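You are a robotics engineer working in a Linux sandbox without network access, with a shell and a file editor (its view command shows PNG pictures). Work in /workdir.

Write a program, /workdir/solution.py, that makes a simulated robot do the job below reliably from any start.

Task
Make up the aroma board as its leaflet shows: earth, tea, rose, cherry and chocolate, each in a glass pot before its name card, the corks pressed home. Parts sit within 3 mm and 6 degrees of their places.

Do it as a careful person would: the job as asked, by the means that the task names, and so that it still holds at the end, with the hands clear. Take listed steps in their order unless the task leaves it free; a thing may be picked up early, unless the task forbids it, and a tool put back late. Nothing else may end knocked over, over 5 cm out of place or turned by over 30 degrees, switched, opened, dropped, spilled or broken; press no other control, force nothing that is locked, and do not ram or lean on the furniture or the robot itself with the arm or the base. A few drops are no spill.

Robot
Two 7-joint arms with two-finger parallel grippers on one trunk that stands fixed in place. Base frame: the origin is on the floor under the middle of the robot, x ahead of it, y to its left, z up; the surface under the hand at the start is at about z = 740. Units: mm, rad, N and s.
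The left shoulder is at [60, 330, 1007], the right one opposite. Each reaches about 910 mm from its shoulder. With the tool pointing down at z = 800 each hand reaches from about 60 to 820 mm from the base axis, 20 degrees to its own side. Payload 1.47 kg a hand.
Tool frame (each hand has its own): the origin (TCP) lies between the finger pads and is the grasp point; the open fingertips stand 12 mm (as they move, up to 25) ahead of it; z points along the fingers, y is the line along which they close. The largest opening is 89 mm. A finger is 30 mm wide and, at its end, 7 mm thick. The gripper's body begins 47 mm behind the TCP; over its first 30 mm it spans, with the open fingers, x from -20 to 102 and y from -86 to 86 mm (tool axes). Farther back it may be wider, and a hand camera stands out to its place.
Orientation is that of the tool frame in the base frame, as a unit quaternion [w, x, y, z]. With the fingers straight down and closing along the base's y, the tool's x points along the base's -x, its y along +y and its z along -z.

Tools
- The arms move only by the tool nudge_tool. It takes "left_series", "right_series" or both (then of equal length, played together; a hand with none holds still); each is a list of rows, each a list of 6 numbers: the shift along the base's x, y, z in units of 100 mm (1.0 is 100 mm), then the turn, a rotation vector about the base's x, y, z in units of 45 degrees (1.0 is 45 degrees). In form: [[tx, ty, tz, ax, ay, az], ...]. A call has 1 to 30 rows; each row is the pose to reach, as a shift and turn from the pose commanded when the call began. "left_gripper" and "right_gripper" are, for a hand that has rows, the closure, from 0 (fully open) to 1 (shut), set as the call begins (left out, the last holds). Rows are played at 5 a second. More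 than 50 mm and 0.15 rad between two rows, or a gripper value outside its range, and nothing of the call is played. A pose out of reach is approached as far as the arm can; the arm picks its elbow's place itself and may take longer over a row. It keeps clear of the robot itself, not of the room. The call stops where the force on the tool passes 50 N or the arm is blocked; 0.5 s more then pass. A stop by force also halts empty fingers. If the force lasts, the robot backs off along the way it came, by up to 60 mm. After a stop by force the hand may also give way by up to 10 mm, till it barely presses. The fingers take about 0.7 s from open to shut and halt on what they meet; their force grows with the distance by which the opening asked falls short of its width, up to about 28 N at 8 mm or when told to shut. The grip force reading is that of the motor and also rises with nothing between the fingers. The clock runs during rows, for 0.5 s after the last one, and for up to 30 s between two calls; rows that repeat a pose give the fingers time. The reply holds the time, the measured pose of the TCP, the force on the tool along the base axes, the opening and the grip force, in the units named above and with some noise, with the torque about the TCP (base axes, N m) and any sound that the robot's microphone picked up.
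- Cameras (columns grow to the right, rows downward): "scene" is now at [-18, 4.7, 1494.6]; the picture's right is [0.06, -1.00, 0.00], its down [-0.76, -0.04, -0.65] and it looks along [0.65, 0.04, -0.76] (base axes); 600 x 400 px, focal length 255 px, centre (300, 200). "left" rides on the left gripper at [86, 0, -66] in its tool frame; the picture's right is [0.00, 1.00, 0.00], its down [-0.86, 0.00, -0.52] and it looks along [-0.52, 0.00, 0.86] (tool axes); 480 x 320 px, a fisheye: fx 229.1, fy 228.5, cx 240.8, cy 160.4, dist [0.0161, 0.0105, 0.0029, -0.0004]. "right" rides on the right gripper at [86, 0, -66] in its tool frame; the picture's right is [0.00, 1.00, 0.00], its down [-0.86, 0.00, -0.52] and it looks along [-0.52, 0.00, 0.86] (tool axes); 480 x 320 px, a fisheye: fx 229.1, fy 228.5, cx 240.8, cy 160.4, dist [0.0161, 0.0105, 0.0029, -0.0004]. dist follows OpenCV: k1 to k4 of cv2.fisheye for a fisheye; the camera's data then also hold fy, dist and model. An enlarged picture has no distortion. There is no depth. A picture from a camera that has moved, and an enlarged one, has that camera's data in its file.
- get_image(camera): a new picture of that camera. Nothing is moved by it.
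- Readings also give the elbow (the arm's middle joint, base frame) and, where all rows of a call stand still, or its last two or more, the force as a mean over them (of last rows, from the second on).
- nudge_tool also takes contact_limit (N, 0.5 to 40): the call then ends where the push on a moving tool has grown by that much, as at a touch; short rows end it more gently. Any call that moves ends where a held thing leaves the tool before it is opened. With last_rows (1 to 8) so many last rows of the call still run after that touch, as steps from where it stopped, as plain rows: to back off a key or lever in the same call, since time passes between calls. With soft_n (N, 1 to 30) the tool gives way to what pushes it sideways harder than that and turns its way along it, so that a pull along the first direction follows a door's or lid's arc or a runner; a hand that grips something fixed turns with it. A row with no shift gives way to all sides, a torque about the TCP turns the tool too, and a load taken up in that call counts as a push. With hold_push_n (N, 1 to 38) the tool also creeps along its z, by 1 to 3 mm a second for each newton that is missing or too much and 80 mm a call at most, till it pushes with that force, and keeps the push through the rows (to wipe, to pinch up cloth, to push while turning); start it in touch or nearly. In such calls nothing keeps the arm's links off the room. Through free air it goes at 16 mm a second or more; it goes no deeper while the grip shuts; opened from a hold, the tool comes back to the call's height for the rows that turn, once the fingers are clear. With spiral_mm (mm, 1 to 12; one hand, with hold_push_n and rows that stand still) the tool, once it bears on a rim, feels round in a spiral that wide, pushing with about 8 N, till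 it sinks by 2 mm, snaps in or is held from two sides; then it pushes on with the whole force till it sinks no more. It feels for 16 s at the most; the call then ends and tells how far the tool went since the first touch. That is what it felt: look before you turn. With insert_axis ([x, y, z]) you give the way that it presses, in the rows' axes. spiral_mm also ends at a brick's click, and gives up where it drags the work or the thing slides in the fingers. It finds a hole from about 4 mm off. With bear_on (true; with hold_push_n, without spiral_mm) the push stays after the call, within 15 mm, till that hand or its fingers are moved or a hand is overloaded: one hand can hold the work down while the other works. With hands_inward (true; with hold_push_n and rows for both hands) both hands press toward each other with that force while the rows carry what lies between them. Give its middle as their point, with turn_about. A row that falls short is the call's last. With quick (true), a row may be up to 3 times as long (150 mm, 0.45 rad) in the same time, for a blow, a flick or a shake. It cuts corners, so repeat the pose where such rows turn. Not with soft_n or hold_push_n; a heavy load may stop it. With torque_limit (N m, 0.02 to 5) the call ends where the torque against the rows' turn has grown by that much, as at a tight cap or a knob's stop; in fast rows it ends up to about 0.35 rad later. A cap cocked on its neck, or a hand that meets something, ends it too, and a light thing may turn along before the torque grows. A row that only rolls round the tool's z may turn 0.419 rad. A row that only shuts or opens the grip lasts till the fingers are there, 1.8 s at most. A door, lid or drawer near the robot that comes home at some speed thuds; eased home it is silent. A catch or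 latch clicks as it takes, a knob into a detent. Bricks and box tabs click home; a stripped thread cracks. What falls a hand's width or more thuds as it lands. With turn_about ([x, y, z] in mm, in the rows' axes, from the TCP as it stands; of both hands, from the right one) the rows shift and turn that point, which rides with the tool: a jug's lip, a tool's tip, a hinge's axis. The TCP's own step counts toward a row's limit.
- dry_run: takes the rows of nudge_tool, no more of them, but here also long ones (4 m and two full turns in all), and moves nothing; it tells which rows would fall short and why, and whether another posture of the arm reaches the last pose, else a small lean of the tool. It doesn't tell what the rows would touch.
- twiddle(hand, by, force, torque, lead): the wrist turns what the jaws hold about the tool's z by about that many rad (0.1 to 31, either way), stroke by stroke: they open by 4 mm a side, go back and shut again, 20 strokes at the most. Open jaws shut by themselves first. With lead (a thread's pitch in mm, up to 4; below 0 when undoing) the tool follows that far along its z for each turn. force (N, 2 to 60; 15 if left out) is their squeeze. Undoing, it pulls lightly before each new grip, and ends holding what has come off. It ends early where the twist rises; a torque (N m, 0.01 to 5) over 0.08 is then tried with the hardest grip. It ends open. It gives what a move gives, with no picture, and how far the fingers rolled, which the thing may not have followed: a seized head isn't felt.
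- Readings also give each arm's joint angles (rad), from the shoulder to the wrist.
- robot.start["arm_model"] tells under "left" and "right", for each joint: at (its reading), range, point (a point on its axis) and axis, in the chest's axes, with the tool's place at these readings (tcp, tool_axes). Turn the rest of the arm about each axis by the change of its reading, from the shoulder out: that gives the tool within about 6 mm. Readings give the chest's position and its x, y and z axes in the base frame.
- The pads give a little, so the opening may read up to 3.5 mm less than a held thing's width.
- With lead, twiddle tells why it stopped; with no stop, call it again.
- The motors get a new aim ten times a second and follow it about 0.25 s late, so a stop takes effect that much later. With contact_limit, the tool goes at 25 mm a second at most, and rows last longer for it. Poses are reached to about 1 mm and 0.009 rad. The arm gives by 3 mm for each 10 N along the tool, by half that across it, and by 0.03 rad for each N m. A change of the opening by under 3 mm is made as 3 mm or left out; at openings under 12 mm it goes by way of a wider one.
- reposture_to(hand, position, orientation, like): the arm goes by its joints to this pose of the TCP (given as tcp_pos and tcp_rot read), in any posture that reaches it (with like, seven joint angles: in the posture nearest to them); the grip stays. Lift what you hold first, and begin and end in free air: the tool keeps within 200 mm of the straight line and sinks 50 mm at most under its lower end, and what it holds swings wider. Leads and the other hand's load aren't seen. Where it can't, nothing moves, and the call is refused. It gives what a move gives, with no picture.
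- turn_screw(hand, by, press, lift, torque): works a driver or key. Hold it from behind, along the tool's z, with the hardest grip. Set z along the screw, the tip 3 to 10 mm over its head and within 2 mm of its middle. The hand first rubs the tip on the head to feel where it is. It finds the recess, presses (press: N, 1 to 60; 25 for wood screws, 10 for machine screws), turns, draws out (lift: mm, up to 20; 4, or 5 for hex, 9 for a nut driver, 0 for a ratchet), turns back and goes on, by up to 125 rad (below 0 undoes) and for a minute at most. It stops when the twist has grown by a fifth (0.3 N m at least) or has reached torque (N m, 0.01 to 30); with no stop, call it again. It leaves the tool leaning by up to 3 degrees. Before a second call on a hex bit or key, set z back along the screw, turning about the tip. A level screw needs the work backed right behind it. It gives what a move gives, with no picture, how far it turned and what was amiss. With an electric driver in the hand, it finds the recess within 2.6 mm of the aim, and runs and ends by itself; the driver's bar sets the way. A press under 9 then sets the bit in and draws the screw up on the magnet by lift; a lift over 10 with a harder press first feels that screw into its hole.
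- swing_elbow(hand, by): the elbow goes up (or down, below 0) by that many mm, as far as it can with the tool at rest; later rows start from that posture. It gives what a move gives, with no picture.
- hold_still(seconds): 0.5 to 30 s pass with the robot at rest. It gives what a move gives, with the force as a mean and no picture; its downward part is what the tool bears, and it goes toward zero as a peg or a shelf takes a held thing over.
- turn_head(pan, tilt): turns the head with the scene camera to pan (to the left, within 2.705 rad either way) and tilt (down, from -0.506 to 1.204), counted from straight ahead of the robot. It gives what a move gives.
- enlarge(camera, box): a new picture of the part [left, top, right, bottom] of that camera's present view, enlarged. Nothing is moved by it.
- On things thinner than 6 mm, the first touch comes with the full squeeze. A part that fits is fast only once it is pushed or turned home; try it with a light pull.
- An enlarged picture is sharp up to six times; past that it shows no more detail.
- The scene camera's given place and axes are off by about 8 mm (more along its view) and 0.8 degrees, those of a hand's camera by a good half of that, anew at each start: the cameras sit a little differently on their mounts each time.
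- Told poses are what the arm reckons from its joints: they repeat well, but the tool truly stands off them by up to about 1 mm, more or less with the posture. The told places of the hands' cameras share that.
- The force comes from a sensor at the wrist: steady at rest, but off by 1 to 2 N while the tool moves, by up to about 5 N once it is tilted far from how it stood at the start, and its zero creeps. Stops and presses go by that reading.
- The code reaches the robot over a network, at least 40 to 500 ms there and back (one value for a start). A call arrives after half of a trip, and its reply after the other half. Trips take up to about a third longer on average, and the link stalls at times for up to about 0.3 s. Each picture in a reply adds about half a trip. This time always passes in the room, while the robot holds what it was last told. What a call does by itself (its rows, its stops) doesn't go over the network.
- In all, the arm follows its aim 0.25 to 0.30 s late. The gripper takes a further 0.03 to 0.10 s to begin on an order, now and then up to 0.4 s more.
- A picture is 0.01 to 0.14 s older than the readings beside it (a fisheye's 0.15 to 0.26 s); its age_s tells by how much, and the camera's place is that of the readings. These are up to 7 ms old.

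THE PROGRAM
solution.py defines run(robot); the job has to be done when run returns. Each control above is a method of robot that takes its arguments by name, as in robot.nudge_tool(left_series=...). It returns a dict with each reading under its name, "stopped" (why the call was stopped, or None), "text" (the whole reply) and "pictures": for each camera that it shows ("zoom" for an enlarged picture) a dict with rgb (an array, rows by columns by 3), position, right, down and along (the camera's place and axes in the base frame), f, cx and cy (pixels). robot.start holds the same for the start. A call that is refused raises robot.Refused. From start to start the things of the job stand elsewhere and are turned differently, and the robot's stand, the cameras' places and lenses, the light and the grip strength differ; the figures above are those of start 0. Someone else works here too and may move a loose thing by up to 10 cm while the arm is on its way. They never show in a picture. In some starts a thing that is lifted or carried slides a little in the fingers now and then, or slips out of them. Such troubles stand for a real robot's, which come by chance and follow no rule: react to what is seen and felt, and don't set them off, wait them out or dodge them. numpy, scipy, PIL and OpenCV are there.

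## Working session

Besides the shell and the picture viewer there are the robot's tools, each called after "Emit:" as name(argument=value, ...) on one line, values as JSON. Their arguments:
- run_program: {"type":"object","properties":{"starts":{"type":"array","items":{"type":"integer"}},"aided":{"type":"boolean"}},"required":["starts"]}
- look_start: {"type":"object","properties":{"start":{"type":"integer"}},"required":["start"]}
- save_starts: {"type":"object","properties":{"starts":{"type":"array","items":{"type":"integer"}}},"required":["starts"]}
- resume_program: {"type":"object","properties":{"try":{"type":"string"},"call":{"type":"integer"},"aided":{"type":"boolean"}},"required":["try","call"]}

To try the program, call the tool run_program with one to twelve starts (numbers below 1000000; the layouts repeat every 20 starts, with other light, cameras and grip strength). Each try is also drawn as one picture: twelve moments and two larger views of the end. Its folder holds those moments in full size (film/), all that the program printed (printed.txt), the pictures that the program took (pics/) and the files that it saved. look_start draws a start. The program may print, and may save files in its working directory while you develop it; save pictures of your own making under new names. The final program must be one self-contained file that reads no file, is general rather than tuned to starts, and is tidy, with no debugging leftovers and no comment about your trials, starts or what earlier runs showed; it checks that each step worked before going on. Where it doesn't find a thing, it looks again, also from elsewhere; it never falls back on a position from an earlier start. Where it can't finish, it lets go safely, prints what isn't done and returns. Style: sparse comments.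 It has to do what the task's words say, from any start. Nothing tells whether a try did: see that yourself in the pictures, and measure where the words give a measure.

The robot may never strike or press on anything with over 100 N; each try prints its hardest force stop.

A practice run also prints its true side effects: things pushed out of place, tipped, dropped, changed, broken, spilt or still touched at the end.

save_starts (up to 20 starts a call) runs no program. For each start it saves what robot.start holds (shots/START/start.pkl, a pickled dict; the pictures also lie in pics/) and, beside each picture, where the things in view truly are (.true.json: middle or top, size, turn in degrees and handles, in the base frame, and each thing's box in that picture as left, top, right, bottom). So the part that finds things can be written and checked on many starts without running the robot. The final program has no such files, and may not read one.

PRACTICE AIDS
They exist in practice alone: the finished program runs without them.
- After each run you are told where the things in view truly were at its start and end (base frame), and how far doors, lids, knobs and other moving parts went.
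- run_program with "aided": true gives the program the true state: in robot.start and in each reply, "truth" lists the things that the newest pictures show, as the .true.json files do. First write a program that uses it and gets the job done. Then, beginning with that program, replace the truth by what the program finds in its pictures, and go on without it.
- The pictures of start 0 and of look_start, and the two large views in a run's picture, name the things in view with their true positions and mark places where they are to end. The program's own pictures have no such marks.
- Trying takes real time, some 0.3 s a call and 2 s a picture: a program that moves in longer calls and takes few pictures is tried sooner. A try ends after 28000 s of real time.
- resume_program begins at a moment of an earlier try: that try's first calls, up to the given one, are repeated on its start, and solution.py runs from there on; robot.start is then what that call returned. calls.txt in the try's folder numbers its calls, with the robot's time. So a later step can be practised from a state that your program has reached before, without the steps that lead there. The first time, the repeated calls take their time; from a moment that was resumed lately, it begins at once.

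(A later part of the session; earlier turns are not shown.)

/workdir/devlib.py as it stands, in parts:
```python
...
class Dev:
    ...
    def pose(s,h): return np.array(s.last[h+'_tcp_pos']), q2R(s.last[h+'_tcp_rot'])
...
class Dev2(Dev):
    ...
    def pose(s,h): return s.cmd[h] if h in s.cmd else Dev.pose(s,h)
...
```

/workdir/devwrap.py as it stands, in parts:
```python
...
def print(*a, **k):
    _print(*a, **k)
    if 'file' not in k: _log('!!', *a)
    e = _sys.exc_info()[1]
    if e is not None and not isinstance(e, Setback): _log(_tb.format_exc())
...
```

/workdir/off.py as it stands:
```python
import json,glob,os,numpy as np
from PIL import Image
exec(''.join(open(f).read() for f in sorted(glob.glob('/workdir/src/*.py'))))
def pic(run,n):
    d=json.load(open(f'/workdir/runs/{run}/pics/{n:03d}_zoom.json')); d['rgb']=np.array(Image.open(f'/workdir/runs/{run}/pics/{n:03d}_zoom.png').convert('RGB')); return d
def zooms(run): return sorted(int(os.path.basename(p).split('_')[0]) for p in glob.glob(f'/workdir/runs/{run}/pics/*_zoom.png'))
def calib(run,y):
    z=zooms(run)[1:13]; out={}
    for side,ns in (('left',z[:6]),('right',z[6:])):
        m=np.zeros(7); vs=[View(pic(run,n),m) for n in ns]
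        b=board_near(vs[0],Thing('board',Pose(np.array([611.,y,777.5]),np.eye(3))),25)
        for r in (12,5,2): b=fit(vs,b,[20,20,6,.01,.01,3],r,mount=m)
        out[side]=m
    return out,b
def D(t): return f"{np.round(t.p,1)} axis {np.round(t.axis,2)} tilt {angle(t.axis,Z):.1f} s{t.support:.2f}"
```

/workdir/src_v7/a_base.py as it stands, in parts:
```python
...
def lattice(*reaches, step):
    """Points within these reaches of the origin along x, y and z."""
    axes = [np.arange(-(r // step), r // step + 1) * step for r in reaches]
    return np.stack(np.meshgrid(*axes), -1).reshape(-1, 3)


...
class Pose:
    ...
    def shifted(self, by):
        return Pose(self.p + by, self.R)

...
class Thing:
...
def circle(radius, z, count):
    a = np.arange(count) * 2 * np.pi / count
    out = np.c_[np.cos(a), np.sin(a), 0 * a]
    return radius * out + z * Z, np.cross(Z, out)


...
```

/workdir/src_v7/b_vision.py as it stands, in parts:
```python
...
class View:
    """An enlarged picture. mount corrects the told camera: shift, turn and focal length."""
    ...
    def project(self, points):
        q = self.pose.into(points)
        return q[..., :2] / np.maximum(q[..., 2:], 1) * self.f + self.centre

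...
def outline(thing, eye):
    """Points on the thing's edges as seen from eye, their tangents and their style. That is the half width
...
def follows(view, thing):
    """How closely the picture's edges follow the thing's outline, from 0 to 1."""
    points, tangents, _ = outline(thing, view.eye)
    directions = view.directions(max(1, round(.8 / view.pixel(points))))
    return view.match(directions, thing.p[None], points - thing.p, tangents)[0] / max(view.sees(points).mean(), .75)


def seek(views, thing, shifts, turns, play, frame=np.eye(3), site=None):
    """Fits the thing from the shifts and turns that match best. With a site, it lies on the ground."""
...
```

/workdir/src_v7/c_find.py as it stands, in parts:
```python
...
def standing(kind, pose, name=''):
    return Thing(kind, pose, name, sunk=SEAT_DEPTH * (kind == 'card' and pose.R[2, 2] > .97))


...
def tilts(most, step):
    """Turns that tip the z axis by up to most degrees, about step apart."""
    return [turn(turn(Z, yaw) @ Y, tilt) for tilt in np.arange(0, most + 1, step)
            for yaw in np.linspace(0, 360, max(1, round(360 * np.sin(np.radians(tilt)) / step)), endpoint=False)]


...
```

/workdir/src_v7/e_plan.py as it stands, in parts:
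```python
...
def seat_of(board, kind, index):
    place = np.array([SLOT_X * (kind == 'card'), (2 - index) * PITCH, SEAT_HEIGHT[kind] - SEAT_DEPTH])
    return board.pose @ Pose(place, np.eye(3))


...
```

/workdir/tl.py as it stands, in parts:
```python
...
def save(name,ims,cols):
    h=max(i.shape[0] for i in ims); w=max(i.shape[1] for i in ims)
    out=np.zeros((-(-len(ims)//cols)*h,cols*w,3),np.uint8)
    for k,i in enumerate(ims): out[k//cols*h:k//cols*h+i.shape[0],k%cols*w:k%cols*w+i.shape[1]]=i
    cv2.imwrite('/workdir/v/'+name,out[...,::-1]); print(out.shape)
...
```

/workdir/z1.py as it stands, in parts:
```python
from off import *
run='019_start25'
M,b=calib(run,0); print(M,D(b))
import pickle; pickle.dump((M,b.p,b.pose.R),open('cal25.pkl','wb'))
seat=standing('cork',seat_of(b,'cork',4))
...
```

```bash
cd /workdir && cat > z2.py <<'E'
from off import *
import pickle
run='019_start25'
M,p,R=pickle.load(open('cal25.pkl','rb')); b=Thing('board',Pose(p,R))
seat=standing('cork',seat_of(b,'cork',4))
def draw(v,t):
    im=np.ascontiguousarray(np.clip(v.rgb,0,255).astype(np.uint8)); im=cv2.resize(im,None,fx=2,fy=2)
    for u in v.project(outline(t,v.eye)[0]): cv2.circle(im,tuple((2*u+.5).round().astype(int).tolist()),2,(0,0,255),-1)
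    c=(2*v.project(t.p)).astype(int); c=np.clip(c,200,760); return im[c[1]-200:c[1]+200,c[0]-200:c[0]+200]
V={n:View(pic(run,n),M['left' if n in(739,742) else 'right']) for n in (724,727,730,739,742,954,957)}
ims=[]
for ns in ((724,),(727,724),(730,724),(727,730),(739,742),(954,957),(954,)):
    t=seek([V[n] for n in ns],replace(seat,pose=seat.pose.shifted(8*Z)),lattice(10,10,2,step=2),tilts(28,7),[6,6,3,6,6,2])
    print(ns,np.round(t.p-seat.p,1),D(t),[round(float(follows(V[n],t)),2) for n in ns])
    ims+= [draw(V[n],t) for n in ns]
while len(ims)%4: ims.append(ims[0]*0)
Image.fromarray(np.vstack([np.hstack(ims[i:i+4]) for i in range(0,len(ims),4)])).save('z2.png')
E
python z2.py
```

```text
(724,) [1.2 2.6 9.1] [ 610.2 -141.3  825.1] axis [-0.28 -0.42  0.86] tilt 30.3 s0.77 [0.83]
(727, 724) [0.7 2.5 8.3] [ 609.8 -141.4  824.4] axis [-0.27 -0.42  0.87] tilt 30.0 s0.66 [0.93, 0.83]
(730, 724) [0.8 2.6 8.5] [ 609.9 -141.4  824.6] axis [-0.28 -0.42  0.86] tilt 30.1 s0.68 [0.94, 0.83]
(727, 730) [0.7 2.8 8.1] [ 609.8 -141.2  824.2] axis [-0.28 -0.43  0.86] tilt 30.8 s0.88 [0.93, 0.94]
(739, 742) [2.7 1.9 6.7] [ 611.8 -142.   822.7] axis [-0.22 -0.36  0.91] tilt 24.8 s0.89 [0.94, 0.94]
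(954, 957) [0.5 1.9 8.3] [ 609.5 -142.1  824.4] axis [-0.22 -0.35  0.91] tilt 24.5 s0.78 [0.88, 0.94]
(954,) [0.6 1.5 8.5] [ 609.7 -142.4  824.5] axis [-0.22 -0.35  0.91] tilt 24.2 s0.76 [0.88]
```

View /workdir/z2.png

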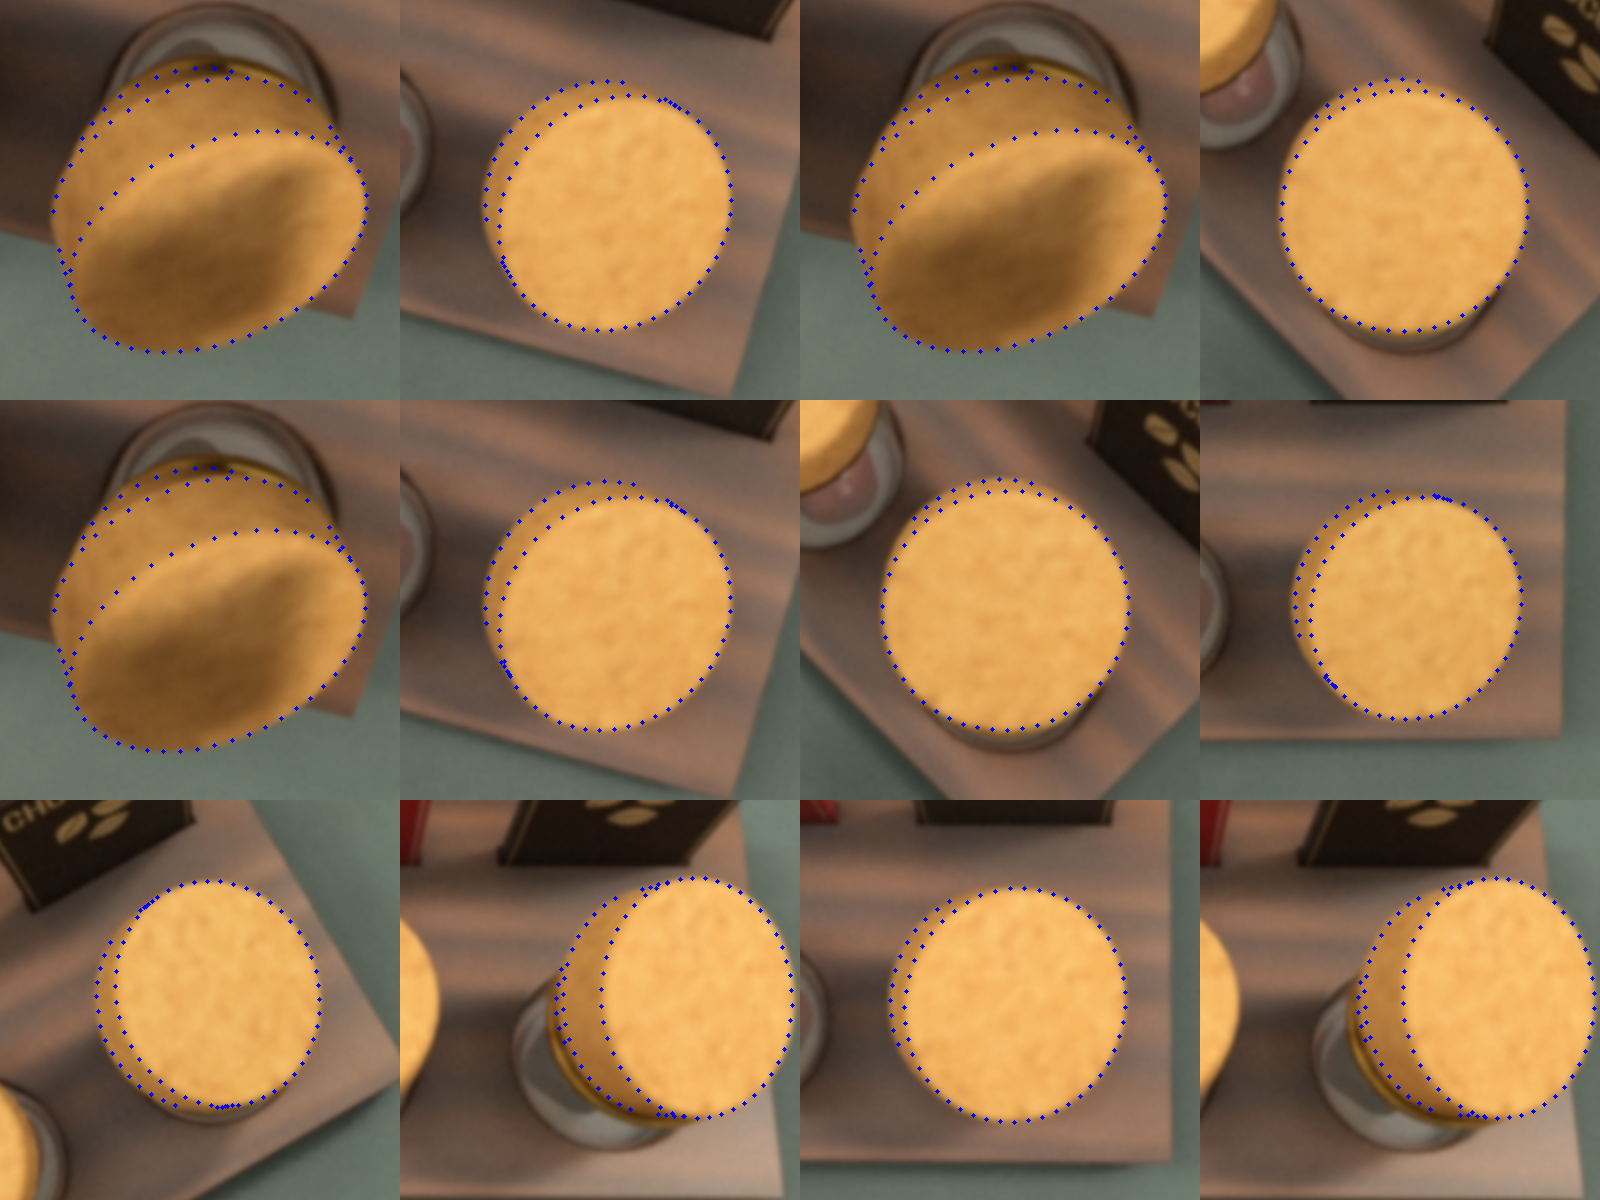

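```bash
cd /workdir && grep -h "seen_seated cork" runs/01[4-7]*/log.txt | sed 's/.*rot//' | python -c "
import sys,re,numpy as np
A=[]
for l in sys.stdin:
    n=[float(x) for x in re.findall(r'-?\d+\.?\d*',l)]
    A.append([np.hypot(n[0],n[1]),n[3],np.hypot(n[5],n[6]),n[7]])
A=np.array(A);print(len(A));print(np.percentile(A,[0,1,5,50,95,99,100],axis=0).round(2))
"; grep -h "check_load cork" runs/01[2-7]*/log.txt | head -60 | cut -c1-150; grep -n -B12 -A3 "\* press" runs/015_start4/log.txt | head -60 | cut -c1-200
```

```text
128
[[ 0.    0.83  0.14 -1.6 ]
 [ 0.1   0.84  0.25 -0.67]
 [ 0.14  0.86  0.44 -0.16]
 [ 0.85  0.95  1.4   1.6 ]
 [ 2.01  1.    3.29  3.1 ]
 [ 2.23  1.    3.69  3.37]
 [ 2.33  1.    4.33  3.7 ]]
  * check_load cork@[-0.1, 0.4, 23.7] rot[-176.9, -0.0, -32.8] s0.98 q1.08 
  * check_load cork@[0.0, 0.8, 23.6] rot[-176.9, -0.0, -33.0] s0.98 q1.08 
  * check_load cork@[0.4, 0.8, 23.5] rot[-177.0, -0.0, -32.5] s0.98 q1.08 
  * check_load cork@[0.8, 0.3, 23.5] rot[-176.9, -0.1, -32.7] s0.96 q1.08 
  * check_load cork@[0.4, 1.0, 23.6] rot[179.1, -0.0, 17.6] s0.98 q1.08 
  * check_load cork@[0.2, 0.5, 23.8] rot[179.1, -0.0, 17.8] s0.96 q1.08 
  * check_load cork@[0.5, 0.5, 24.2] rot[-179.1, -0.0, -17.7] s1.00 q1.09 TRUE d[1.5, -0.6, -0.9] tilt0 yaw26.0
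  * check_load cork@[0.2, 0.5, 24.2] rot[-179.1, -0.0, -18.1] s0.94 q1.09 TRUE d[1.2, -0.1, -0.2] tilt1 yaw26.0
  * check_load cork@[0.2, 0.6, 23.9] rot[-179.1, -0.0, -17.6] s1.00 q1.07 
  * check_load cork@[0.2, 0.7, 24.2] rot[-179.0, -0.0, -18.0] s0.96 q1.07 
  * check_load cork@[1.4, -0.7, 26.0] rot[-177.2, -0.0, -31.6] s0.96 q1.08 
  * check_load cork@[1.4, -0.5, 25.8] rot[177.1, -0.0, 32.2] s0.94 q1.08 
  * check_load cork@[1.3, -0.7, 25.2] rot[177.1, -0.0, 31.8] s1.00 q1.08 
  * check_load cork@[1.0, -0.7, 25.3] rot[177.1, -0.0, 32.1] s0.97 q1.08 
  * check_load cork@[1.7, -0.9, 25.4] rot[-179.2, -0.0, -16.4] s0.98 q1.04 
  * check_load cork@[1.9, -0.8, 25.7] rot[-179.0, -0.1, -16.8] s0.98 q1.04 
  * check_load cork@[-1.2, -0.7, 24.2] rot[-177.1, -0.0, -32.1] s0.98 q0.93 
  * check_load cork@[-0.9, -1.0, 23.7] rot[-176.9, -0.1, -32.3] s0.78 q0.93 
  * check_load cork@[0.6, 0.3, 24.3] rot[-179.2, -0.0, -16.1] s1.00 q1.05 TRUE d[0.2, -0.0, -1.9] tilt1 yaw-156.0
  * check_load cork@[0.9, 0.2, 24.6] rot[-179.2, -0.0, -16.2] s0.96 q1.05 TRUE d[0.1, -0.5, -2.3] tilt1 yaw-171.0
  * check_load cork@[-1.0, -0.3, 25.0] rot[177.1, -0.0, 31.8] s0.98 q1.08 
  * check_load cork@[-0.9, -0.7, 24.9] rot[177.0, -0.0, 32.5] s1.00 q1.08 
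  * check_load cork@[-0.8, -1.4, 24.2] rot[177.1, -0.0, 32.2] s0.93 q1.08 
  * check_load cork@[-0.7, -1.3, 24.4] rot[177.0, -0.0, 32.6] s0.91 q1.08 
  * check_load cork@[0.3, -1.1, 24.7] rot[177.1, -0.0, 32.1] s0.93 q1.08 
  * check_load cork@[-0.1, -1.2, 24.7] rot[177.1, -0.0, 32.2] s0.89 q1.08 
  * check_load cork@[-0.8, -1.1, 23.5] rot[179.3, -0.0, 14.8] s0.94 q0.91 
  * check_load cork@[-1.1, -1.0, 23.2] rot[179.3, -0.0, 14.6] s0.90 q0.91 
  * check_load cork@[0.5, -0.3, 18.6] rot[-176.7, 0.8, 33.4] s0.62 q0.97 TRUE d[1.2, 0.8, 1.4] tilt21 yaw165.0
  * check_load cork@[0.9, -0.3, 18.5] rot[-176.5, 0.9, 33.6] s0.72 q0.97 TRUE d[2.1, 0.0, 0.7] tilt2 yaw166.0
  * check_load cork@[-0.9, 0.9, 27.2] rot[-177.2, -0.0, -31.7] s0.46 q1.00 TRUE d[0.9, -1.7, -5.8] tilt22 yaw92.0
  * check_load cork@[1.7, 1.4, 25.0] rot[-178.5, 0.0, -22.8] s0.51 q1.00 TRUE d[3.7, -2.6, -2.6] tilt22 yaw92.0
  * check_load cork@[1.7, 1.4, 25.1] rot[-178.5, 0.0, -22.4] s0.50 q1.00 TRUE d[3.1, -2.7, -2.9] tilt16 yaw92.0
  * check_load cork@[0.0, -1.5, 25.0] rot[-177.1, -0.0, -32.3] s0.98 q1.08 
  * check_load cork@[-0.1, -1.2, 25.1] rot[-177.0, -0.0, -32.9] s0.98 q1.08 
  * check_load cork@[-1.1, -0.6, 28.6] rot[-179.1, -0.0, -17.3] s0.94 q1.09 
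  * check_load cork@[-1.4, -1.0, 28.4] rot[-178.9, -0.0, -18.2] s0.92 q1.09 
  * check_load cork@[-0.6, -0.8, 24.8] rot[179.1, -0.0, 17.2] s0.96 q1.08 
  * check_load cork@[-1.1, -1.2, 24.9] rot[179.0, -0.0, 18.0] s0.84 q1.08 
  * check_load cork@[-0.8, 0.2, 25.2] rot[179.2, -0.0, 16.7] s1.00 q1.04 TRUE d[-0.8, -0.7, -1.5] tilt0 yaw74.0
  * check_load cork@[-0.6, -0.6, 25.6] rot[179.1, -0.0, 17.1] s0.98 q1.04 TRUE d[-0.8, -0.4, -1.4] tilt1 yaw74.0
  * check_load cork@[-0.7, 0.4, 24.8] rot[-177.2, -0.0, -31.5] s1.00 q1.07 
  * check_load cork@[-0.8, -0.0, 24.5] rot[-177.1, -0.0, -32.1] s0.92 q1.07 
  * check_load cork@[1.2, -0.1, 25.8] rot[177.6, 0.0, 29.3] s0.43 q0.93 
  * check_load cork@[1.2, -0.2, 25.7] rot[-177.6, -0.0, -29.2] s0.52 q0.93 
  * check_load cork@[-1.1, 0.2, 24.5] rot[-173.9, -0.0, -46.4] s0.91 q1.03 
  * check_load cork@[-0.8, 0.3, 24.3] rot[-173.9, -0.0, -46.4] s0.94 q1.03 
  * check_load cork@[0.6, -0.0, 24.9] rot[-177.1, -0.0, -31.7] s0.98 q1.04 
  * check_load cork@[0.6, 0.1, 23.9] rot[-176.9, -0.0, -32.8] s0.98 q1.04 
  * check_load cork@[-0.3, 0.2, 25.0] rot[-179.2, -0.0, -16.8] s1.00 q1.07 TRUE d[-1.0, -0.8, -0.3] tilt0 yaw27.0
  * check_load cork@[-0.8, 0.1, 25.0] rot[-179.1, -0.0, -17.3] s0.94 q1.07 TRUE d[-0.3, -1.5, -0.6] tilt1 yaw27.0
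  * check_load cork@[-0.8, 0.3, 24.6] rot[-177.1, -0.0, -32.0] s0.96 q1.08 
  * check_load cork@[-0.4, 0.0, 25.1] rot[-177.0, -0.0, -32.4] s0.98 q1.08 
  * check_load cork@[-0.5, 0.1, 24.4] rot[-177.1, -0.0, -31.9] s0.98 q1.04 
  * check_load cork@[-0.9, 0.0, 24.8] rot[-176.9, -0.1, -32.6] s0.98 q1.04 
  * check_load cork@[-1.0, -0.2, 24.8] rot[-177.1, -0.0, -31.9] s0.98 q1.08 
  * check_load cork@[-1.2, -0.0, 25.0] rot[-177.0, -0.0, -32.6] s0.96 q1.08 
  * check_load cork@[-0.6, -0.0, 23.9] rot[177.4, -0.0, 30.2] s0.83 q1.01 
  * check_load cork@[-0.2, -0.6, 23.9] rot[177.5, 0.0, 29.1] s0.79 q1.01 
  * check_load cork@[-1.2, 1.6, 25.4] rot[-177.1, -0.0, -31.9] s0.96 q1.05 TRUE d[-0.5, -1.3, -0.9] tilt0 yaw-59.0
560-#472 pic {'camera': 'left', 'box': [138, 88, 338, 288]} look<inspect<put_in<place<make_up
561-  * seen_seated cork:earth@[612.1, 195.7, 817.0] rot[-0.3, -0.3, 0.3] s0.98 q0.00 off[1.9, -0.4, 3.2] 
562-#474 t736.6 l nudge move<travel<press [611.9, 195.3, 873.5] e[-0.1, -0.4, -0.5] F[0.0, 1.3, 0.2] w13.6/0.1 q[0.0, 0.4, 0.3, 1.8, -0.1, 1.0, 0.3]  
563-#475 t738.1 l nudge move<settle<press [611.8, 196.1, 860.1] e[-0.2, 0.4, 0.1] F[-0.1, 0.9, 0.1] w13.6/0.0 q[0.0, 0.4, 0.3, 1.8, -0.1, 0.9, 0.3]  
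564-#476 t739.5 l nudge feel<press<put_in [612.2, 195.7, 854.6] e[0.3, -0.2, 6.6] F[0.1, 0.7, 1.1] w13.6/0.0 q[0.0, 0.5, 0.2, 1.8, -0.1, 0.9, 0.3] stopped in row 3 (left hand): the force on the tool c
565-#477 t740.8 l nudge press<put_in<place [612.4, 195.4, 854.5] e[0.4, -0.4, 2.9] F[-1.2, 1.0, 5.0] w13.6/0.0 q[0.0, 0.5, 0.2, 1.8, -0.1, 0.9, 0.3]  
566-#478 t742.0 l nudge press<put_in<place [612.4, 195.4, 854.3] e[1.0, -0.4, 5.7] F[-2.0, 0.9, 9.3] w13.6/0.1 q[0.0, 0.5, 0.2, 1.8, -0.1, 0.9, 0.3]  
567-#479 t743.3 l nudge press<put_in<place [612.4, 195.4, 854.2] e[2.2, -0.4, 8.6] F[-2.5, 1.2, 13.4] w13.6/0.1 q[0.0, 0.5, 0.2, 1.8, -0.1, 0.9, 0.3]  
568-#480 t744.6 l nudge press<put_in<place [612.3, 195.1, 853.8] e[3.5, -0.9, 11.2] F[-2.9, 1.6, 17.0] w13.6/0.0 q[0.0, 0.5, 0.2, 1.8, -0.1, 0.9, 0.3]  
569-#481 t746.0 l nudge press<put_in<place [611.4, 195.5, 853.1] e[4.3, -0.9, 13.5] F[-1.5, 1.7, 19.6] w13.6/0.4 q[0.0, 0.5, 0.2, 1.8, -0.1, 0.9, 0.3]  snap
570-#482 t747.2 l nudge press<put_in<place [611.2, 195.7, 853.9] e[-0.2, 0.2, -1.2] F[0.1, 0.8, 0.4] w13.6/0.0 q[0.0, 0.5, 0.2, 1.8, -0.1, 0.9, 0.3]  
571-#483 t748.5 l nudge move<press<put_in [611.9, 195.9, 898.9] e[-0.1, 0.2, -0.1] F[0.0, 1.0, 0.2] w13.6/0.0 q[0.0, 0.4, 0.3, 1.7, -0.1, 1.0, 0.3]  
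572:  * press True
573-  * choose ==== cork 1 cork@[470.3, -95.7, 750.7] rot[0.0, 0.0, 0.0] s0.71 q0.84 left cost1.1 aside=False
574-#485 t753.9 l nudge move<travel<view_of<spot [415.9, -81.0, 878.8] e[0.2, 0.1, -0.6] F[0.1, 0.9, 0.0] w88.7/0.0 q[0.5, 0.2, 0.4, 2.2, -0.7, 0.5, 1.2]  
575-#486 pic {'camera': 'left', 'box': [110, 0, 370, 260]} look<view_of<spot<fetch
--
599-#509 t784.4 l nudge move<travel<press [610.6, 123.5, 873.2] e[-0.2, -0.1, -0.5] F[-0.3, 0.7, 0.4] w14.3/0.0 q[0.2, 0.5, 0.2, 1.7, -0.1, 1.0, 0.2]  
600-#510 t785.9 l nudge move<settle<press [610.9, 123.7, 859.9] e[0.1, 0.1, 0.2] F[0.0, 0.7, 0.2] w14.3/0.1 q[0.2, 0.5, 0.2, 1.7, -0.1, 1.0, 0.2]  
601-#511 t787.2 l nudge feel<press<put_in [611.4, 123.4, 854.4] e[0.6, -0.2, 6.6] F[-0.2, 0.9, 0.8] w14.3/0.0 q[0.2, 0.5, 0.2, 1.7, -0.1, 1.0, 0.2] stopped in row 3 (left hand): the force on the tool 
602-#512 t788.5 l nudge press<put_in<place [611.1, 123.3, 854.3] e[0.4, -0.5, 3.0] F[-0.2, 1.1, 4.6] w14.3/0.2 q[0.2, 0.5, 0.2, 1.7, -0.1, 1.0, 0.2]  
603-#513 t789.8 l nudge press<put_in<place [611.7, 123.3, 854.2] e[1.1, -0.7, 5.9] F[-1.2, 0.8, 8.9] w14.3/0.2 q[0.2, 0.5, 0.2, 1.7, -0.1, 1.0, 0.2]  
604-#514 t791.0 l nudge press<put_in<place [611.9, 123.1, 854.1] e[2.0, -1.0, 8.8] F[-1.6, 1.3, 12.7] w14.3/0.1 q[0.2, 0.5, 0.2, 1.7, -0.1, 1.0, 0.2]  
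605-#515 t792.3 l nudge press<put_in<place [611.9, 123.1, 854.0] e[3.0, -1.3, 11.7] F[-1.8, 1.1, 16.5] w14.3/0.1 q[0.2, 0.5, 0.2, 1.7, -0.1, 0.9, 0.2]  
606-#516 t793.6 l nudge press<put_in<place [611.9, 123.0, 853.9] e[4.1, -1.7, 14.6] F[-2.1, 1.5, 20.4] w14.3/0.3 q[0.2, 0.5, 0.2, 1.7, -0.1, 0.9, 0.2]  
607-#517 t794.9 l nudge press<put_in<place [611.9, 123.1, 853.8] e[5.3, -2.0, 17.5] F[-1.8, 1.8, 22.7] w14.3/0.2 q[0.2, 0.5, 0.2, 1.7, -0.1, 0.9, 0.2]  
608-#518 t796.2 l nudge press<put_in<place [611.2, 123.3, 852.9] e[5.7, -2.5, 19.6] F[-0.9, 1.2, 26.3] w14.3/0.7 q[0.2, 0.5, 0.2, 1.7, -0.1, 0.9, 0.2]  snap
609-#519 t797.5 l nudge press<put_in<place [610.8, 123.5, 854.7] e[-0.4, 0.2, -0.2] F[-0.1, 0.9, 0.4] w14.3/0.0 q[0.2, 0.5, 0.2, 1.7, -0.1, 1.0, 0.2]  
610-#520 t798.8 l nudge move<press<put_in [610.6, 123.5, 898.5] e[-0.2, -0.1, -0.2] F[-0.2, 0.8, -0.1] w14.3/0.0 q[0.2, 0.5, 0.2, 1.6, -0.1, 1.1, 0.2]  
611:  * press True
612-  * choose ==== cork 2 cork@[643.9, -216.9, 760.9] rot[0.0, 0.0, 0.0] s0.97 q1.07 right cost0.8 aside=False
613-#521 t801.0 l nudge rise<park<travel<view_of [610.6, 123.4, 970.1] e[-0.1, -0.2, 0.1] F[-0.2, 0.8, 0.1] w14.3/0.1 q[0.2, 0.4, 0.2, 1.5, -0.1, 1.2, 0.2]  
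614-#522 t802.5 l repos reposture<park<travel<view_of<spot [518.6, 521.2, 1060.6] e[-1.4, 1.2, 0.6] F[-0.5, 1.2, -0.3] w14.3/0.0 q[-0.3, -0.0, -0.1, 1.8, 0.0, 1.3, -0.0]  
--
638-  * seen_seated cork:rose@[609.9, 52.8, 816.6] rot[-0.3, 0.4, 0.3] s0.87 q0.00 off[-1.0, 0.7, 2.8] 
639-#546 t835.7 r nudge move<travel<press [609.9, 53.5, 872.9] e[-0.1, 0.6, -0.7] F[0.1, -0.1, 0.4] w14.3/0.0 q[0.4, 0.8, 0.3, 1.1, -0.2, 1.2, 0.5]  
640-#547 t837.2 r nudge move<settle<press [610.0, 52.7, 859.7] e[0.0, -0.2, 0.1] F[0.3, 0.7, 0.2] w14.3/0.1 q[0.4, 0.8, 0.3, 1.2, -0.2, 1.2, 0.5]  
641-#548 t838.5 r nudge feel<press<put_in [610.5, 52.9, 854.7] e[0.5, 0.1, 7.1] F[0.2, 0.5, 1.0] w14.3/0.0 q[0.4, 0.8, 0.3, 1.2, -0.2, 1.2, 0.5] stopped in row 3 (right hand): the force on the tool ch
642-#549 t839.8 r nudge press<put_in<place [610.4, 53.1, 854.6] e[0.5, 0.4, 2.8] F[0.4, 0.1, 3.8] w14.3/0.1 q[0.4, 0.8, 0.3, 1.2, -0.2, 1.2, 0.5]  
643-#550 t841.0 r nudge press<put_in<place [610.8, 53.0, 854.5] e[0.8, 0.7, 5.7] F[-0.9, -0.2, 7.8] w14.3/0.1 q[0.4, 0.8, 0.3, 1.2, -0.2, 1.2, 0.5]  
644-#551 t842.3 r nudge press<put_in<place [610.9, 53.1, 854.5] e[1.6, 1.3, 8.7] F[-0.9, -0.8, 11.1] w14.3/0.5 q[0.4, 0.8, 0.3, 1.2, -0.2, 1.2, 0.5]  
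645-#552 t843.6 r nudge press<put_in<place [610.9, 53.0, 854.4] e[2.4, 2.1, 11.6] F[-1.4, -0.3, 14.4] w14.3/0.3 q[0.4, 0.8, 0.3, 1.2, -0.2, 1.2, 0.5]  
646-#553 t844.9 r nudge press<put_in<place [610.8, 52.8, 854.2] e[3.3, 2.5, 14.4] F[-0.8, 0.3, 17.5] w14.3/0.2 q[0.4, 0.8, 0.3, 1.2, -0.2, 1.1, 0.5]  
647-#554 t846.2 r nudge press<put_in<place [610.2, 52.8, 853.1] e[3.3, 2.8, 16.3] F[-0.5, 0.0, 20.1] w14.3/0.4 q[0.4, 0.8, 0.3, 1.2, -0.2, 1.1, 0.5]  snap
648-#555 t847.5 r nudge press<put_in<place [609.9, 52.8, 854.2] e[-0.3, 0.0, -0.9] F[0.3, 0.8, 0.4] w14.3/0.0 q[0.4, 0.8, 0.3, 1.2, -0.2, 1.2, 0.5]  
649-#556 t848.8 r nudge move<press<put_in [609.4, 53.2, 898.2] e[-0.6, 0.3, -0.4] F[0.3, 0.5, 0.0] w14.3/0.1 q[0.4, 0.8, 0.3, 1.1, -0.2, 1.3, 0.4]  
650:  * press True
651-  * choose ==== cork 3 cork@[673.7, -283.5, 760.8] rot[0.0, 0.0, 0.0] s0.98 q1.08 right cost0.6 aside=False
652-#558 t852.3 r nudge move<travel<view_of<spot [617.0, -283.5, 889.1] e[-0.1, -0.0, -0.4] F[0.8, 0.7, -0.2] w88.3/0.0 q[-0.0, 0.2, 0.1, 2.2, -0.2, 0.3, 0.2]  
653-#559 pic {'camera': 'right', 'box': [109, 0, 369, 260]} look<view_of<spot<fetch
--
677-#581 t882.5 r nudge move<travel<press [610.0, -19.1, 873.5] e[0.3, 0.3, -0.2] F[0.5, 0.3, 0.2] w13.9/0.2 q[0.3, 0.7, 0.3, 1.4, -0.2, 1.1, 0.4]  
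678-#582 t884.0 r nudge move<settle<press [610.0, -19.3, 859.4] e[0.3, 0.1, -0.3] F[0.3, 0.7, 0.1] w13.9/0.0 q[0.3, 0.7, 0.3, 1.4, -0.2, 1.1, 0.4]  
679-#583 t885.2 r nudge feel<press<put_in [609.9, -19.3, 854.5] e[0.1, 0.1, 6.9] F[0.2, 0.4, 0.7] w13.9/0.1 q[0.3, 0.7, 0.3, 1.4, -0.2, 1.1, 0.4] stopped in row 3 (right hand): the force on the tool c
680-#584 t886.6 r nudge press<put_in<place [609.8, -19.2, 854.4] e[0.1, 0.3, 3.0] F[0.5, 0.1, 3.8] w13.9/0.5 q[0.3, 0.7, 0.3, 1.4, -0.2, 1.0, 0.4]  
681-#585 t887.9 r nudge press<put_in<place [610.3, -19.3, 854.3] e[0.4, 0.6, 5.9] F[-0.9, -0.2, 8.1] w13.9/0.4 q[0.3, 0.7, 0.3, 1.4, -0.2, 1.0, 0.4]  
682-#586 t889.1 r nudge press<put_in<place [610.4, -19.0, 854.2] e[1.3, 1.4, 8.8] F[-1.0, 0.1, 11.6] w13.9/0.1 q[0.3, 0.7, 0.3, 1.4, -0.2, 1.1, 0.4]  
683-#587 t890.4 r nudge press<put_in<place [610.4, -19.2, 854.2] e[2.0, 1.6, 11.8] F[-1.0, 0.1, 14.8] w13.9/0.1 q[0.3, 0.7, 0.3, 1.4, -0.2, 1.0, 0.4]  
684-#588 t891.7 r nudge press<put_in<place [610.8, -19.0, 854.3] e[3.2, 2.2, 14.9] F[-2.2, -0.6, 18.8] w13.9/0.3 q[0.3, 0.7, 0.3, 1.4, -0.2, 1.0, 0.4]  
685-#589 t893.0 r nudge press<put_in<place [610.6, -19.2, 854.1] e[4.5, 2.7, 17.7] F[-1.1, -0.1, 21.7] w13.9/0.5 q[0.3, 0.7, 0.3, 1.5, -0.2, 1.0, 0.4]  
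```

```bash
cd /workdir && for f in runs/01[2-7]*/log.txt; do awk -v f=$f '/\* (spot|confirm) cork/{buf=buf"\n   "$0} /\* choose ==== cork/{buf=""} /\* fetch .*load cork/{buf=buf"\n   "$0} /close_on/{last=$0} /^#.*pic.*look_at_seat/{pic=$1} /check_load cork/{ s=$0; sub(/.* s/,"",s); if (s+0<0.75 || $0 ~ /tilt[1-9][0-9]/) print f, pic, buf "\n   " last "\n   " $0 }' $f; done | cut -c1-190
```

```text
runs/012_start4/log.txt  
     * spot cork@[469.6, -98.2, 750.8] rot[0.0, 0.0, 0.0] s0.67 q0.97 TRUE d[-2.4, 1.8, -9.2] tilt37 yaw166.0
     * confirm cork@[473.8, -99.0, 755.7] rot[-23.8, 2.7, 165.5] s0.67 q0.97 TRUE d[1.8, 1.0, -4.3] tilt37 yaw166.0
     * fetch cost1.3 width47.0 head2 load cork@[-0.6, 0.0, 24.4] rot[180.0, 0.0, 0.0] s0.67 q0.97
   
     * check_load cork@[0.5, -0.3, 18.6] rot[-176.7, 0.8, 33.4] s0.62 q0.97 TRUE d[1.2, 0.8, 1.4] tilt21 yaw165.0
runs/012_start4/log.txt  
     * spot cork@[469.6, -98.2, 750.8] rot[0.0, 0.0, 0.0] s0.67 q0.97 TRUE d[-2.4, 1.8, -9.2] tilt37 yaw166.0
     * confirm cork@[473.8, -99.0, 755.7] rot[-23.8, 2.7, 165.5] s0.67 q0.97 TRUE d[1.8, 1.0, -4.3] tilt37 yaw166.0
     * fetch cost1.3 width47.0 head2 load cork@[-0.6, 0.0, 24.4] rot[180.0, 0.0, 0.0] s0.67 q0.97
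   
     * check_load cork@[0.9, -0.3, 18.5] rot[-176.5, 0.9, 33.6] s0.72 q0.97 TRUE d[2.1, 0.0, 0.7] tilt2 yaw166.0
runs/012_start5/log.txt  
     * spot cork@[468.6, -232.9, 753.3] rot[0.0, 0.0, 0.0] s0.94 q1.00 TRUE d[-1.4, -0.9, -5.7] tilt28 yaw83.0
     * confirm cork@[470.8, -233.0, 755.1] rot[7.8, 1.4, -159.6] s0.94 q1.00 TRUE d[0.8, -1.0, -3.9] tilt28 yaw83.0
     * fetch cost1.1 width47.0 head-25 load cork@[-0.7, 0.0, 24.7] rot[177.3, 0.0, 31.3] s0.94 q1.00
   
     * check_load cork@[-0.9, 0.9, 27.2] rot[-177.2, -0.0, -31.7] s0.46 q1.00 TRUE d[0.9, -1.7, -5.8] tilt22 yaw92.0
runs/012_start5/log.txt  
     * spot cork@[468.6, -232.9, 753.3] rot[0.0, 0.0, 0.0] s0.94 q1.00 TRUE d[-1.4, -0.9, -5.7] tilt28 yaw83.0
     * confirm cork@[470.8, -233.0, 755.1] rot[7.8, 1.4, -159.6] s0.94 q1.00 TRUE d[0.8, -1.0, -3.9] tilt28 yaw83.0
     * fetch cost1.1 width47.0 head-25 load cork@[-0.7, 0.0, 24.7] rot[177.3, 0.0, 31.3] s0.94 q1.00
   
     * check_load cork@[1.7, 1.4, 25.0] rot[-178.5, 0.0, -22.8] s0.51 q1.00 TRUE d[3.7, -2.6, -2.6] tilt22 yaw92.0
runs/012_start5/log.txt  
     * spot cork@[468.6, -232.9, 753.3] rot[0.0, 0.0, 0.0] s0.94 q1.00 TRUE d[-1.4, -0.9, -5.7] tilt28 yaw83.0
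     * confirm cork@[470.8, -233.0, 755.1] rot[7.8, 1.4, -159.6] s0.94 q1.00 TRUE d[0.8, -1.0, -3.9] tilt28 yaw83.0
     * fetch cost1.1 width47.0 head-25 load cork@[-0.7, 0.0, 24.7] rot[177.3, 0.0, 31.3] s0.94 q1.00
   
     * check_load cork@[1.7, 1.4, 25.1] rot[-178.5, 0.0, -22.4] s0.50 q1.00 TRUE d[3.1, -2.7, -2.9] tilt16 yaw92.0
runs/012_start7/log.txt  
     * spot cork@[719.9, -294.0, 751.1] rot[0.0, 0.0, 0.0] s0.81 q0.93 
     * confirm cork@[720.5, -292.2, 752.4] rot[6.2, 4.5, -108.9] s0.81 q0.93 
     * fetch cost3.3 width47.0 head86 load cork@[-0.9, 0.0, 25.2] rot[-177.3, 0.0, -31.3] s0.81 q0.93
   
     * check_load cork@[1.2, -0.1, 25.8] rot[177.6, 0.0, 29.3] s0.43 q0.93 
runs/012_start7/log.txt  
     * spot cork@[719.9, -294.0, 751.1] rot[0.0, 0.0, 0.0] s0.81 q0.93 
     * confirm cork@[720.5, -292.2, 752.4] rot[6.2, 4.5, -108.9] s0.81 q0.93 
     * fetch cost3.3 width47.0 head86 load cork@[-0.9, 0.0, 25.2] rot[-177.3, 0.0, -31.3] s0.81 q0.93
   
     * check_load cork@[1.2, -0.2, 25.7] rot[-177.6, -0.0, -29.2] s0.52 q0.93 
runs/014_start17/log.txt  
     * spot cork@[457.7, -65.5, 754.8] rot[17.0, 6.2, -138.8] s0.96 q1.02 TRUE d[2.7, 1.5, 2.8] tilt0 yaw-103.0
     * confirm cork@[456.0, -66.8, 751.9] rot[0.0, 0.0, 0.0] s0.96 q1.02 TRUE d[1.0, 0.2, -0.1] tilt0 yaw-103.0
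     * fetch cost1.5 width47.0 head0 aside=False L10 load cork@[-0.6, 0.0, 24.8] rot[179.3, 0.0, 15.7] s0.96 q1.02
   #690 t1076.5 l nudge set_opening<grip<close_on<fetch [452.3, -67.0, 776.4] e[0.3, -0.2, 0.3] F[-0.5, 1.2, 0.1] w46.4/17.8 q[-1.7, -0.6, 2.5, 2.0, 0.5, 0.6, 0.5]  
     * check_load cork@[3.5, -0.3, 23.9] rot[177.1, -0.0, 32.3] s0.64 q1.02 TRUE d[3.5, -0.8, 1.0] tilt0 yaw-118.0
runs/014_start17/log.txt  
     * spot cork@[457.7, -65.5, 754.8] rot[17.0, 6.2, -138.8] s0.96 q1.02 TRUE d[2.7, 1.5, 2.8] tilt0 yaw-103.0
     * confirm cork@[456.0, -66.8, 751.9] rot[0.0, 0.0, 0.0] s0.96 q1.02 TRUE d[1.0, 0.2, -0.1] tilt0 yaw-103.0
     * fetch cost1.5 width47.0 head0 aside=False L10 load cork@[-0.6, 0.0, 24.8] rot[179.3, 0.0, 15.7] s0.96 q1.02
   #690 t1076.5 l nudge set_opening<grip<close_on<fetch [452.3, -67.0, 776.4] e[0.3, -0.2, 0.3] F[-0.5, 1.2, 0.1] w46.4/17.8 q[-1.7, -0.6, 2.5, 2.0, 0.5, 0.6, 0.5]  
     * check_load cork@[3.5, 0.0, 23.8] rot[176.9, -0.0, 33.3] s0.68 q1.02 TRUE d[3.7, -0.5, 1.5] tilt11 yaw-118.0
runs/014_start17/log.txt  
     * spot cork@[457.7, -65.5, 754.8] rot[17.0, 6.2, -138.8] s0.96 q1.02 TRUE d[2.7, 1.5, 2.8] tilt0 yaw-103.0
     * confirm cork@[456.0, -66.8, 751.9] rot[0.0, 0.0, 0.0] s0.96 q1.02 TRUE d[1.0, 0.2, -0.1] tilt0 yaw-103.0
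     * fetch cost1.5 width47.0 head0 aside=False L10 load cork@[-0.6, 0.0, 24.8] rot[179.3, 0.0, 15.7] s0.96 q1.02
   #690 t1076.5 l nudge set_opening<grip<close_on<fetch [452.3, -67.0, 776.4] e[0.3, -0.2, 0.3] F[-0.5, 1.2, 0.1] w46.4/17.8 q[-1.7, -0.6, 2.5, 2.0, 0.5, 0.6, 0.5]  
     * check_load cork@[3.4, -0.2, 23.7] rot[176.8, -0.0, 33.4] s0.65 q1.02 TRUE d[3.6, -0.2, 1.7] tilt11 yaw-118.0
runs/014_start17/log.txt  
     * spot cork@[457.7, -65.5, 754.8] rot[17.0, 6.2, -138.8] s0.96 q1.02 TRUE d[2.7, 1.5, 2.8] tilt0 yaw-103.0
     * confirm cork@[456.0, -66.8, 751.9] rot[0.0, 0.0, 0.0] s0.96 q1.02 TRUE d[1.0, 0.2, -0.1] tilt0 yaw-103.0
     * fetch cost1.5 width47.0 head0 aside=False L10 load cork@[-0.6, 0.0, 24.8] rot[179.3, 0.0, 15.7] s0.96 q1.02
   #690 t1076.5 l nudge set_opening<grip<close_on<fetch [452.3, -67.0, 776.4] e[0.3, -0.2, 0.3] F[-0.5, 1.2, 0.1] w46.4/17.8 q[-1.7, -0.6, 2.5, 2.0, 0.5, 0.6, 0.5]  
     * check_load cork@[2.0, 0.5, 25.2] rot[175.9, -0.1, 38.0] s0.67 q1.02 TRUE d[2.9, -0.8, 0.1] tilt11 yaw-118.0
runs/014_start17/log.txt  
     * spot cork@[602.9, -257.1, 761.5] rot[0.0, 0.0, 0.0] s1.00 q1.07 
     * confirm cork@[603.2, -257.8, 762.1] rot[0.0, 0.0, 0.0] s1.00 q1.07 
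     * fetch cost0.6 width47.0 head0 aside=False L10 load cork@[-0.0, 0.0, 24.5] rot[179.3, 0.0, 15.7] s1.00 q1.07
   #797 t1233.8 r nudge set_opening<grip<close_on<fetch [599.0, -257.7, 786.2] e[-0.2, 0.1, -0.1] F[0.0, 1.3, 0.7] w46.4/18.6 q[0.1, 0.4, 0.0, 2.1, -0.1, 0.4, 0.2]  
     * check_load cork@[0.9, -1.9, 23.4] rot[-179.1, -0.0, -17.3] s0.73 q1.07 
runs/014_start17/log.txt  
     * spot cork@[585.0, -399.9, 752.3] rot[0.0, 0.0, 0.0] s0.73 q1.01 
     * confirm cork@[584.9, -397.9, 756.8] rot[14.9, 16.0, -85.1] s0.73 q1.01 
     * fetch cost3.8 width47.0 head-43 aside=False L10 load cork@[-0.0, 0.0, 24.3] rot[179.3, -0.0, 15.7] s0.73 q1.01
   #833 t1288.2 r nudge set_opening<grip<close_on<fetch [582.7, -403.0, 780.4] e[0.2, 0.6, -0.1] F[0.3, 1.3, 1.1] w46.7/17.7 q[-0.1, 0.4, -0.1, 2.1, 0.5, 0.6, 0.1]  
     * check_load cork@[2.6, -2.6, 23.5] rot[-179.2, -0.0, -16.3] s0.72 q1.01 
runs/014_start2/log.txt  
     * spot cork@[704.9, -356.9, 760.7] rot[0.0, 0.0, 0.0] s1.00 q1.07 
     * confirm cork@[705.6, -357.0, 761.4] rot[0.0, 0.0, 0.0] s1.00 q1.07 
     * fetch cost0.8 width47.0 head0 aside=False L20 load cork@[-0.2, 0.0, 24.6] rot[177.3, 0.0, 31.3] s1.00 q1.07
   #612 t822.8 r nudge set_opening<grip<close_on<fetch [697.3, -356.9, 784.6] e[-0.4, 0.1, 0.0] F[0.6, 0.5, 0.5] w46.0/18.2 q[-0.1, 0.6, 0.0, 1.9, -0.0, 0.3, -0.0]  
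     * check_load cork@[-1.3, -1.4, 27.3] rot[177.6, -0.0, 29.1] s0.65 q1.07 
runs/014_start5/log.txt  
     * spot cork@[467.4, -233.3, 751.6] rot[0.0, 0.0, 0.0] s0.75 q0.99 TRUE d[-2.6, -1.3, -7.4] tilt27 yaw83.0
     * confirm cork@[470.9, -233.3, 757.5] rot[38.2, 1.2, -172.2] s0.75 q0.99 TRUE d[0.9, -1.3, -1.5] tilt27 yaw83.0
     * fetch cost1.9 width47.0 head4 aside=False L10 load cork@[-0.1, 0.0, 24.7] rot[-179.3, -0.0, -15.7] s0.75 q0.99
   #545 t981.7 l nudge set_opening<grip<close_on<fetch [456.8, -234.5, 777.8] e[-0.2, -0.3, 0.0] F[-0.6, -0.1, 0.1] w46.0/18.0 q[0.7, 0.9, 0.5, 1.4, -1.3, 1.0, 1.9]  
     * check_load cork@[0.1, 1.4, 23.9] rot[179.2, -0.0, 16.0] s0.68 q0.99 TRUE d[0.8, -1.7, -0.5] tilt3 yaw63.0
runs/014_start5/log.txt  
     * spot cork@[545.4, -317.3, 761.6] rot[0.0, 0.0, 0.0] s1.00 q1.08 
     * confirm cork@[545.4, -317.2, 761.5] rot[0.0, 0.0, 0.0] s1.00 q1.08 
     * fetch cost0.6 width47.0 head0 aside=False L10 load cork@[-0.5, 0.0, 24.7] rot[179.3, 0.0, 15.7] s1.00 q1.08
   #673 t1204.8 r nudge set_opening<grip<close_on<fetch [541.6, -316.2, 785.9] e[0.2, 1.0, 0.2] F[-0.2, -0.4, -1.0] w46.0/18.3 q[0.0, 0.3, -0.0, 2.4, -0.0, 0.3, 0.0]  
     * check_load cork@[0.6, -0.8, 24.4] rot[179.2, -0.0, 16.1] s0.73 q1.08 
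runs/017_start1/log.txt #995 
     * spot cork@[541.4, -370.5, 761.2] rot[0.0, 0.0, 0.0] s1.00 q1.06 
     * confirm cork@[541.5, -370.9, 761.2] rot[0.0, 0.0, 0.0] s1.00 q1.06 
     * fetch cost0.7 width47.0 head0 aside=False L10 load cork@[-0.1, 0.0, 25.3] rot[179.3, 0.0, 15.7] s1.00 q1.06
   #990 t1681.7 r nudge _play<set_opening<grip<close_on [537.2, -371.2, 786.1] e[-0.3, -0.3, 0.7] F[-0.3, 0.0, 0.1] w46.1/18.4 q[-0.4, 0.3, 0.3, 2.4, -0.2, 0.3, 0.0]  
     * check_load cork@[2.6, 0.4, 23.9] rot[-176.8, -0.1, -33.4] s0.66 q1.06 
runs/017_start8/log.txt #761 
     * spot cork@[517.8, 148.4, 761.9] rot[0.0, 0.0, 0.0] s1.00 q1.07 TRUE d[-1.2, -0.6, -0.1] tilt0 yaw12.0
     * confirm cork@[517.7, 148.1, 762.1] rot[0.0, 0.0, 0.0] s1.00 q1.07 TRUE d[-1.3, -0.9, 0.1] tilt0 yaw12.0
     * fetch cost0.5 width47.0 head-15 aside=False L10 load cork@[-0.4, 0.0, 24.9] rot[179.3, -0.0, 15.7] s1.00 q1.07
   #756 t1428.1 l nudge _play<set_opening<grip<close_on [513.8, 148.9, 786.6] e[-0.0, -0.3, 0.3] F[0.1, -0.4, 0.4] w46.8/17.8 q[0.2, 0.3, 0.2, 2.3, -0.2, 0.4, 0.3]  
     * check_load cork@[3.3, 0.3, 23.5] rot[-177.5, -0.0, -30.1] s0.62 q1.07 TRUE d[2.0, -0.9, 1.6] tilt0 yaw27.0
runs/017_start8/log.txt #807 
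     * spot cork@[614.8, -227.9, 762.2] rot[0.0, 0.0, 0.0] s0.95 q1.07 
     * confirm cork@[615.1, -228.0, 762.1] rot[0.0, 0.0, 0.0] s0.95 q1.07 
     * fetch cost2.3 width47.0 head-45 aside=False L30 load cork@[-1.5, 0.0, 24.7] rot[-173.9, 0.0, -46.6] s0.95 q1.07
   #802 t1494.0 l nudge _play<set_opening<grip<close_on [607.1, -220.5, 784.2] e[0.1, -0.6, 0.7] F[-0.1, -1.0, 2.3] w46.0/18.4 q[0.7, 1.0, 0.1, 1.3, -0.2, 0.4, 0.1]  
     * check_load cork@[-1.7, 0.4, 25.0] rot[-172.7, -0.0, -50.8] s0.73 q1.07 
```

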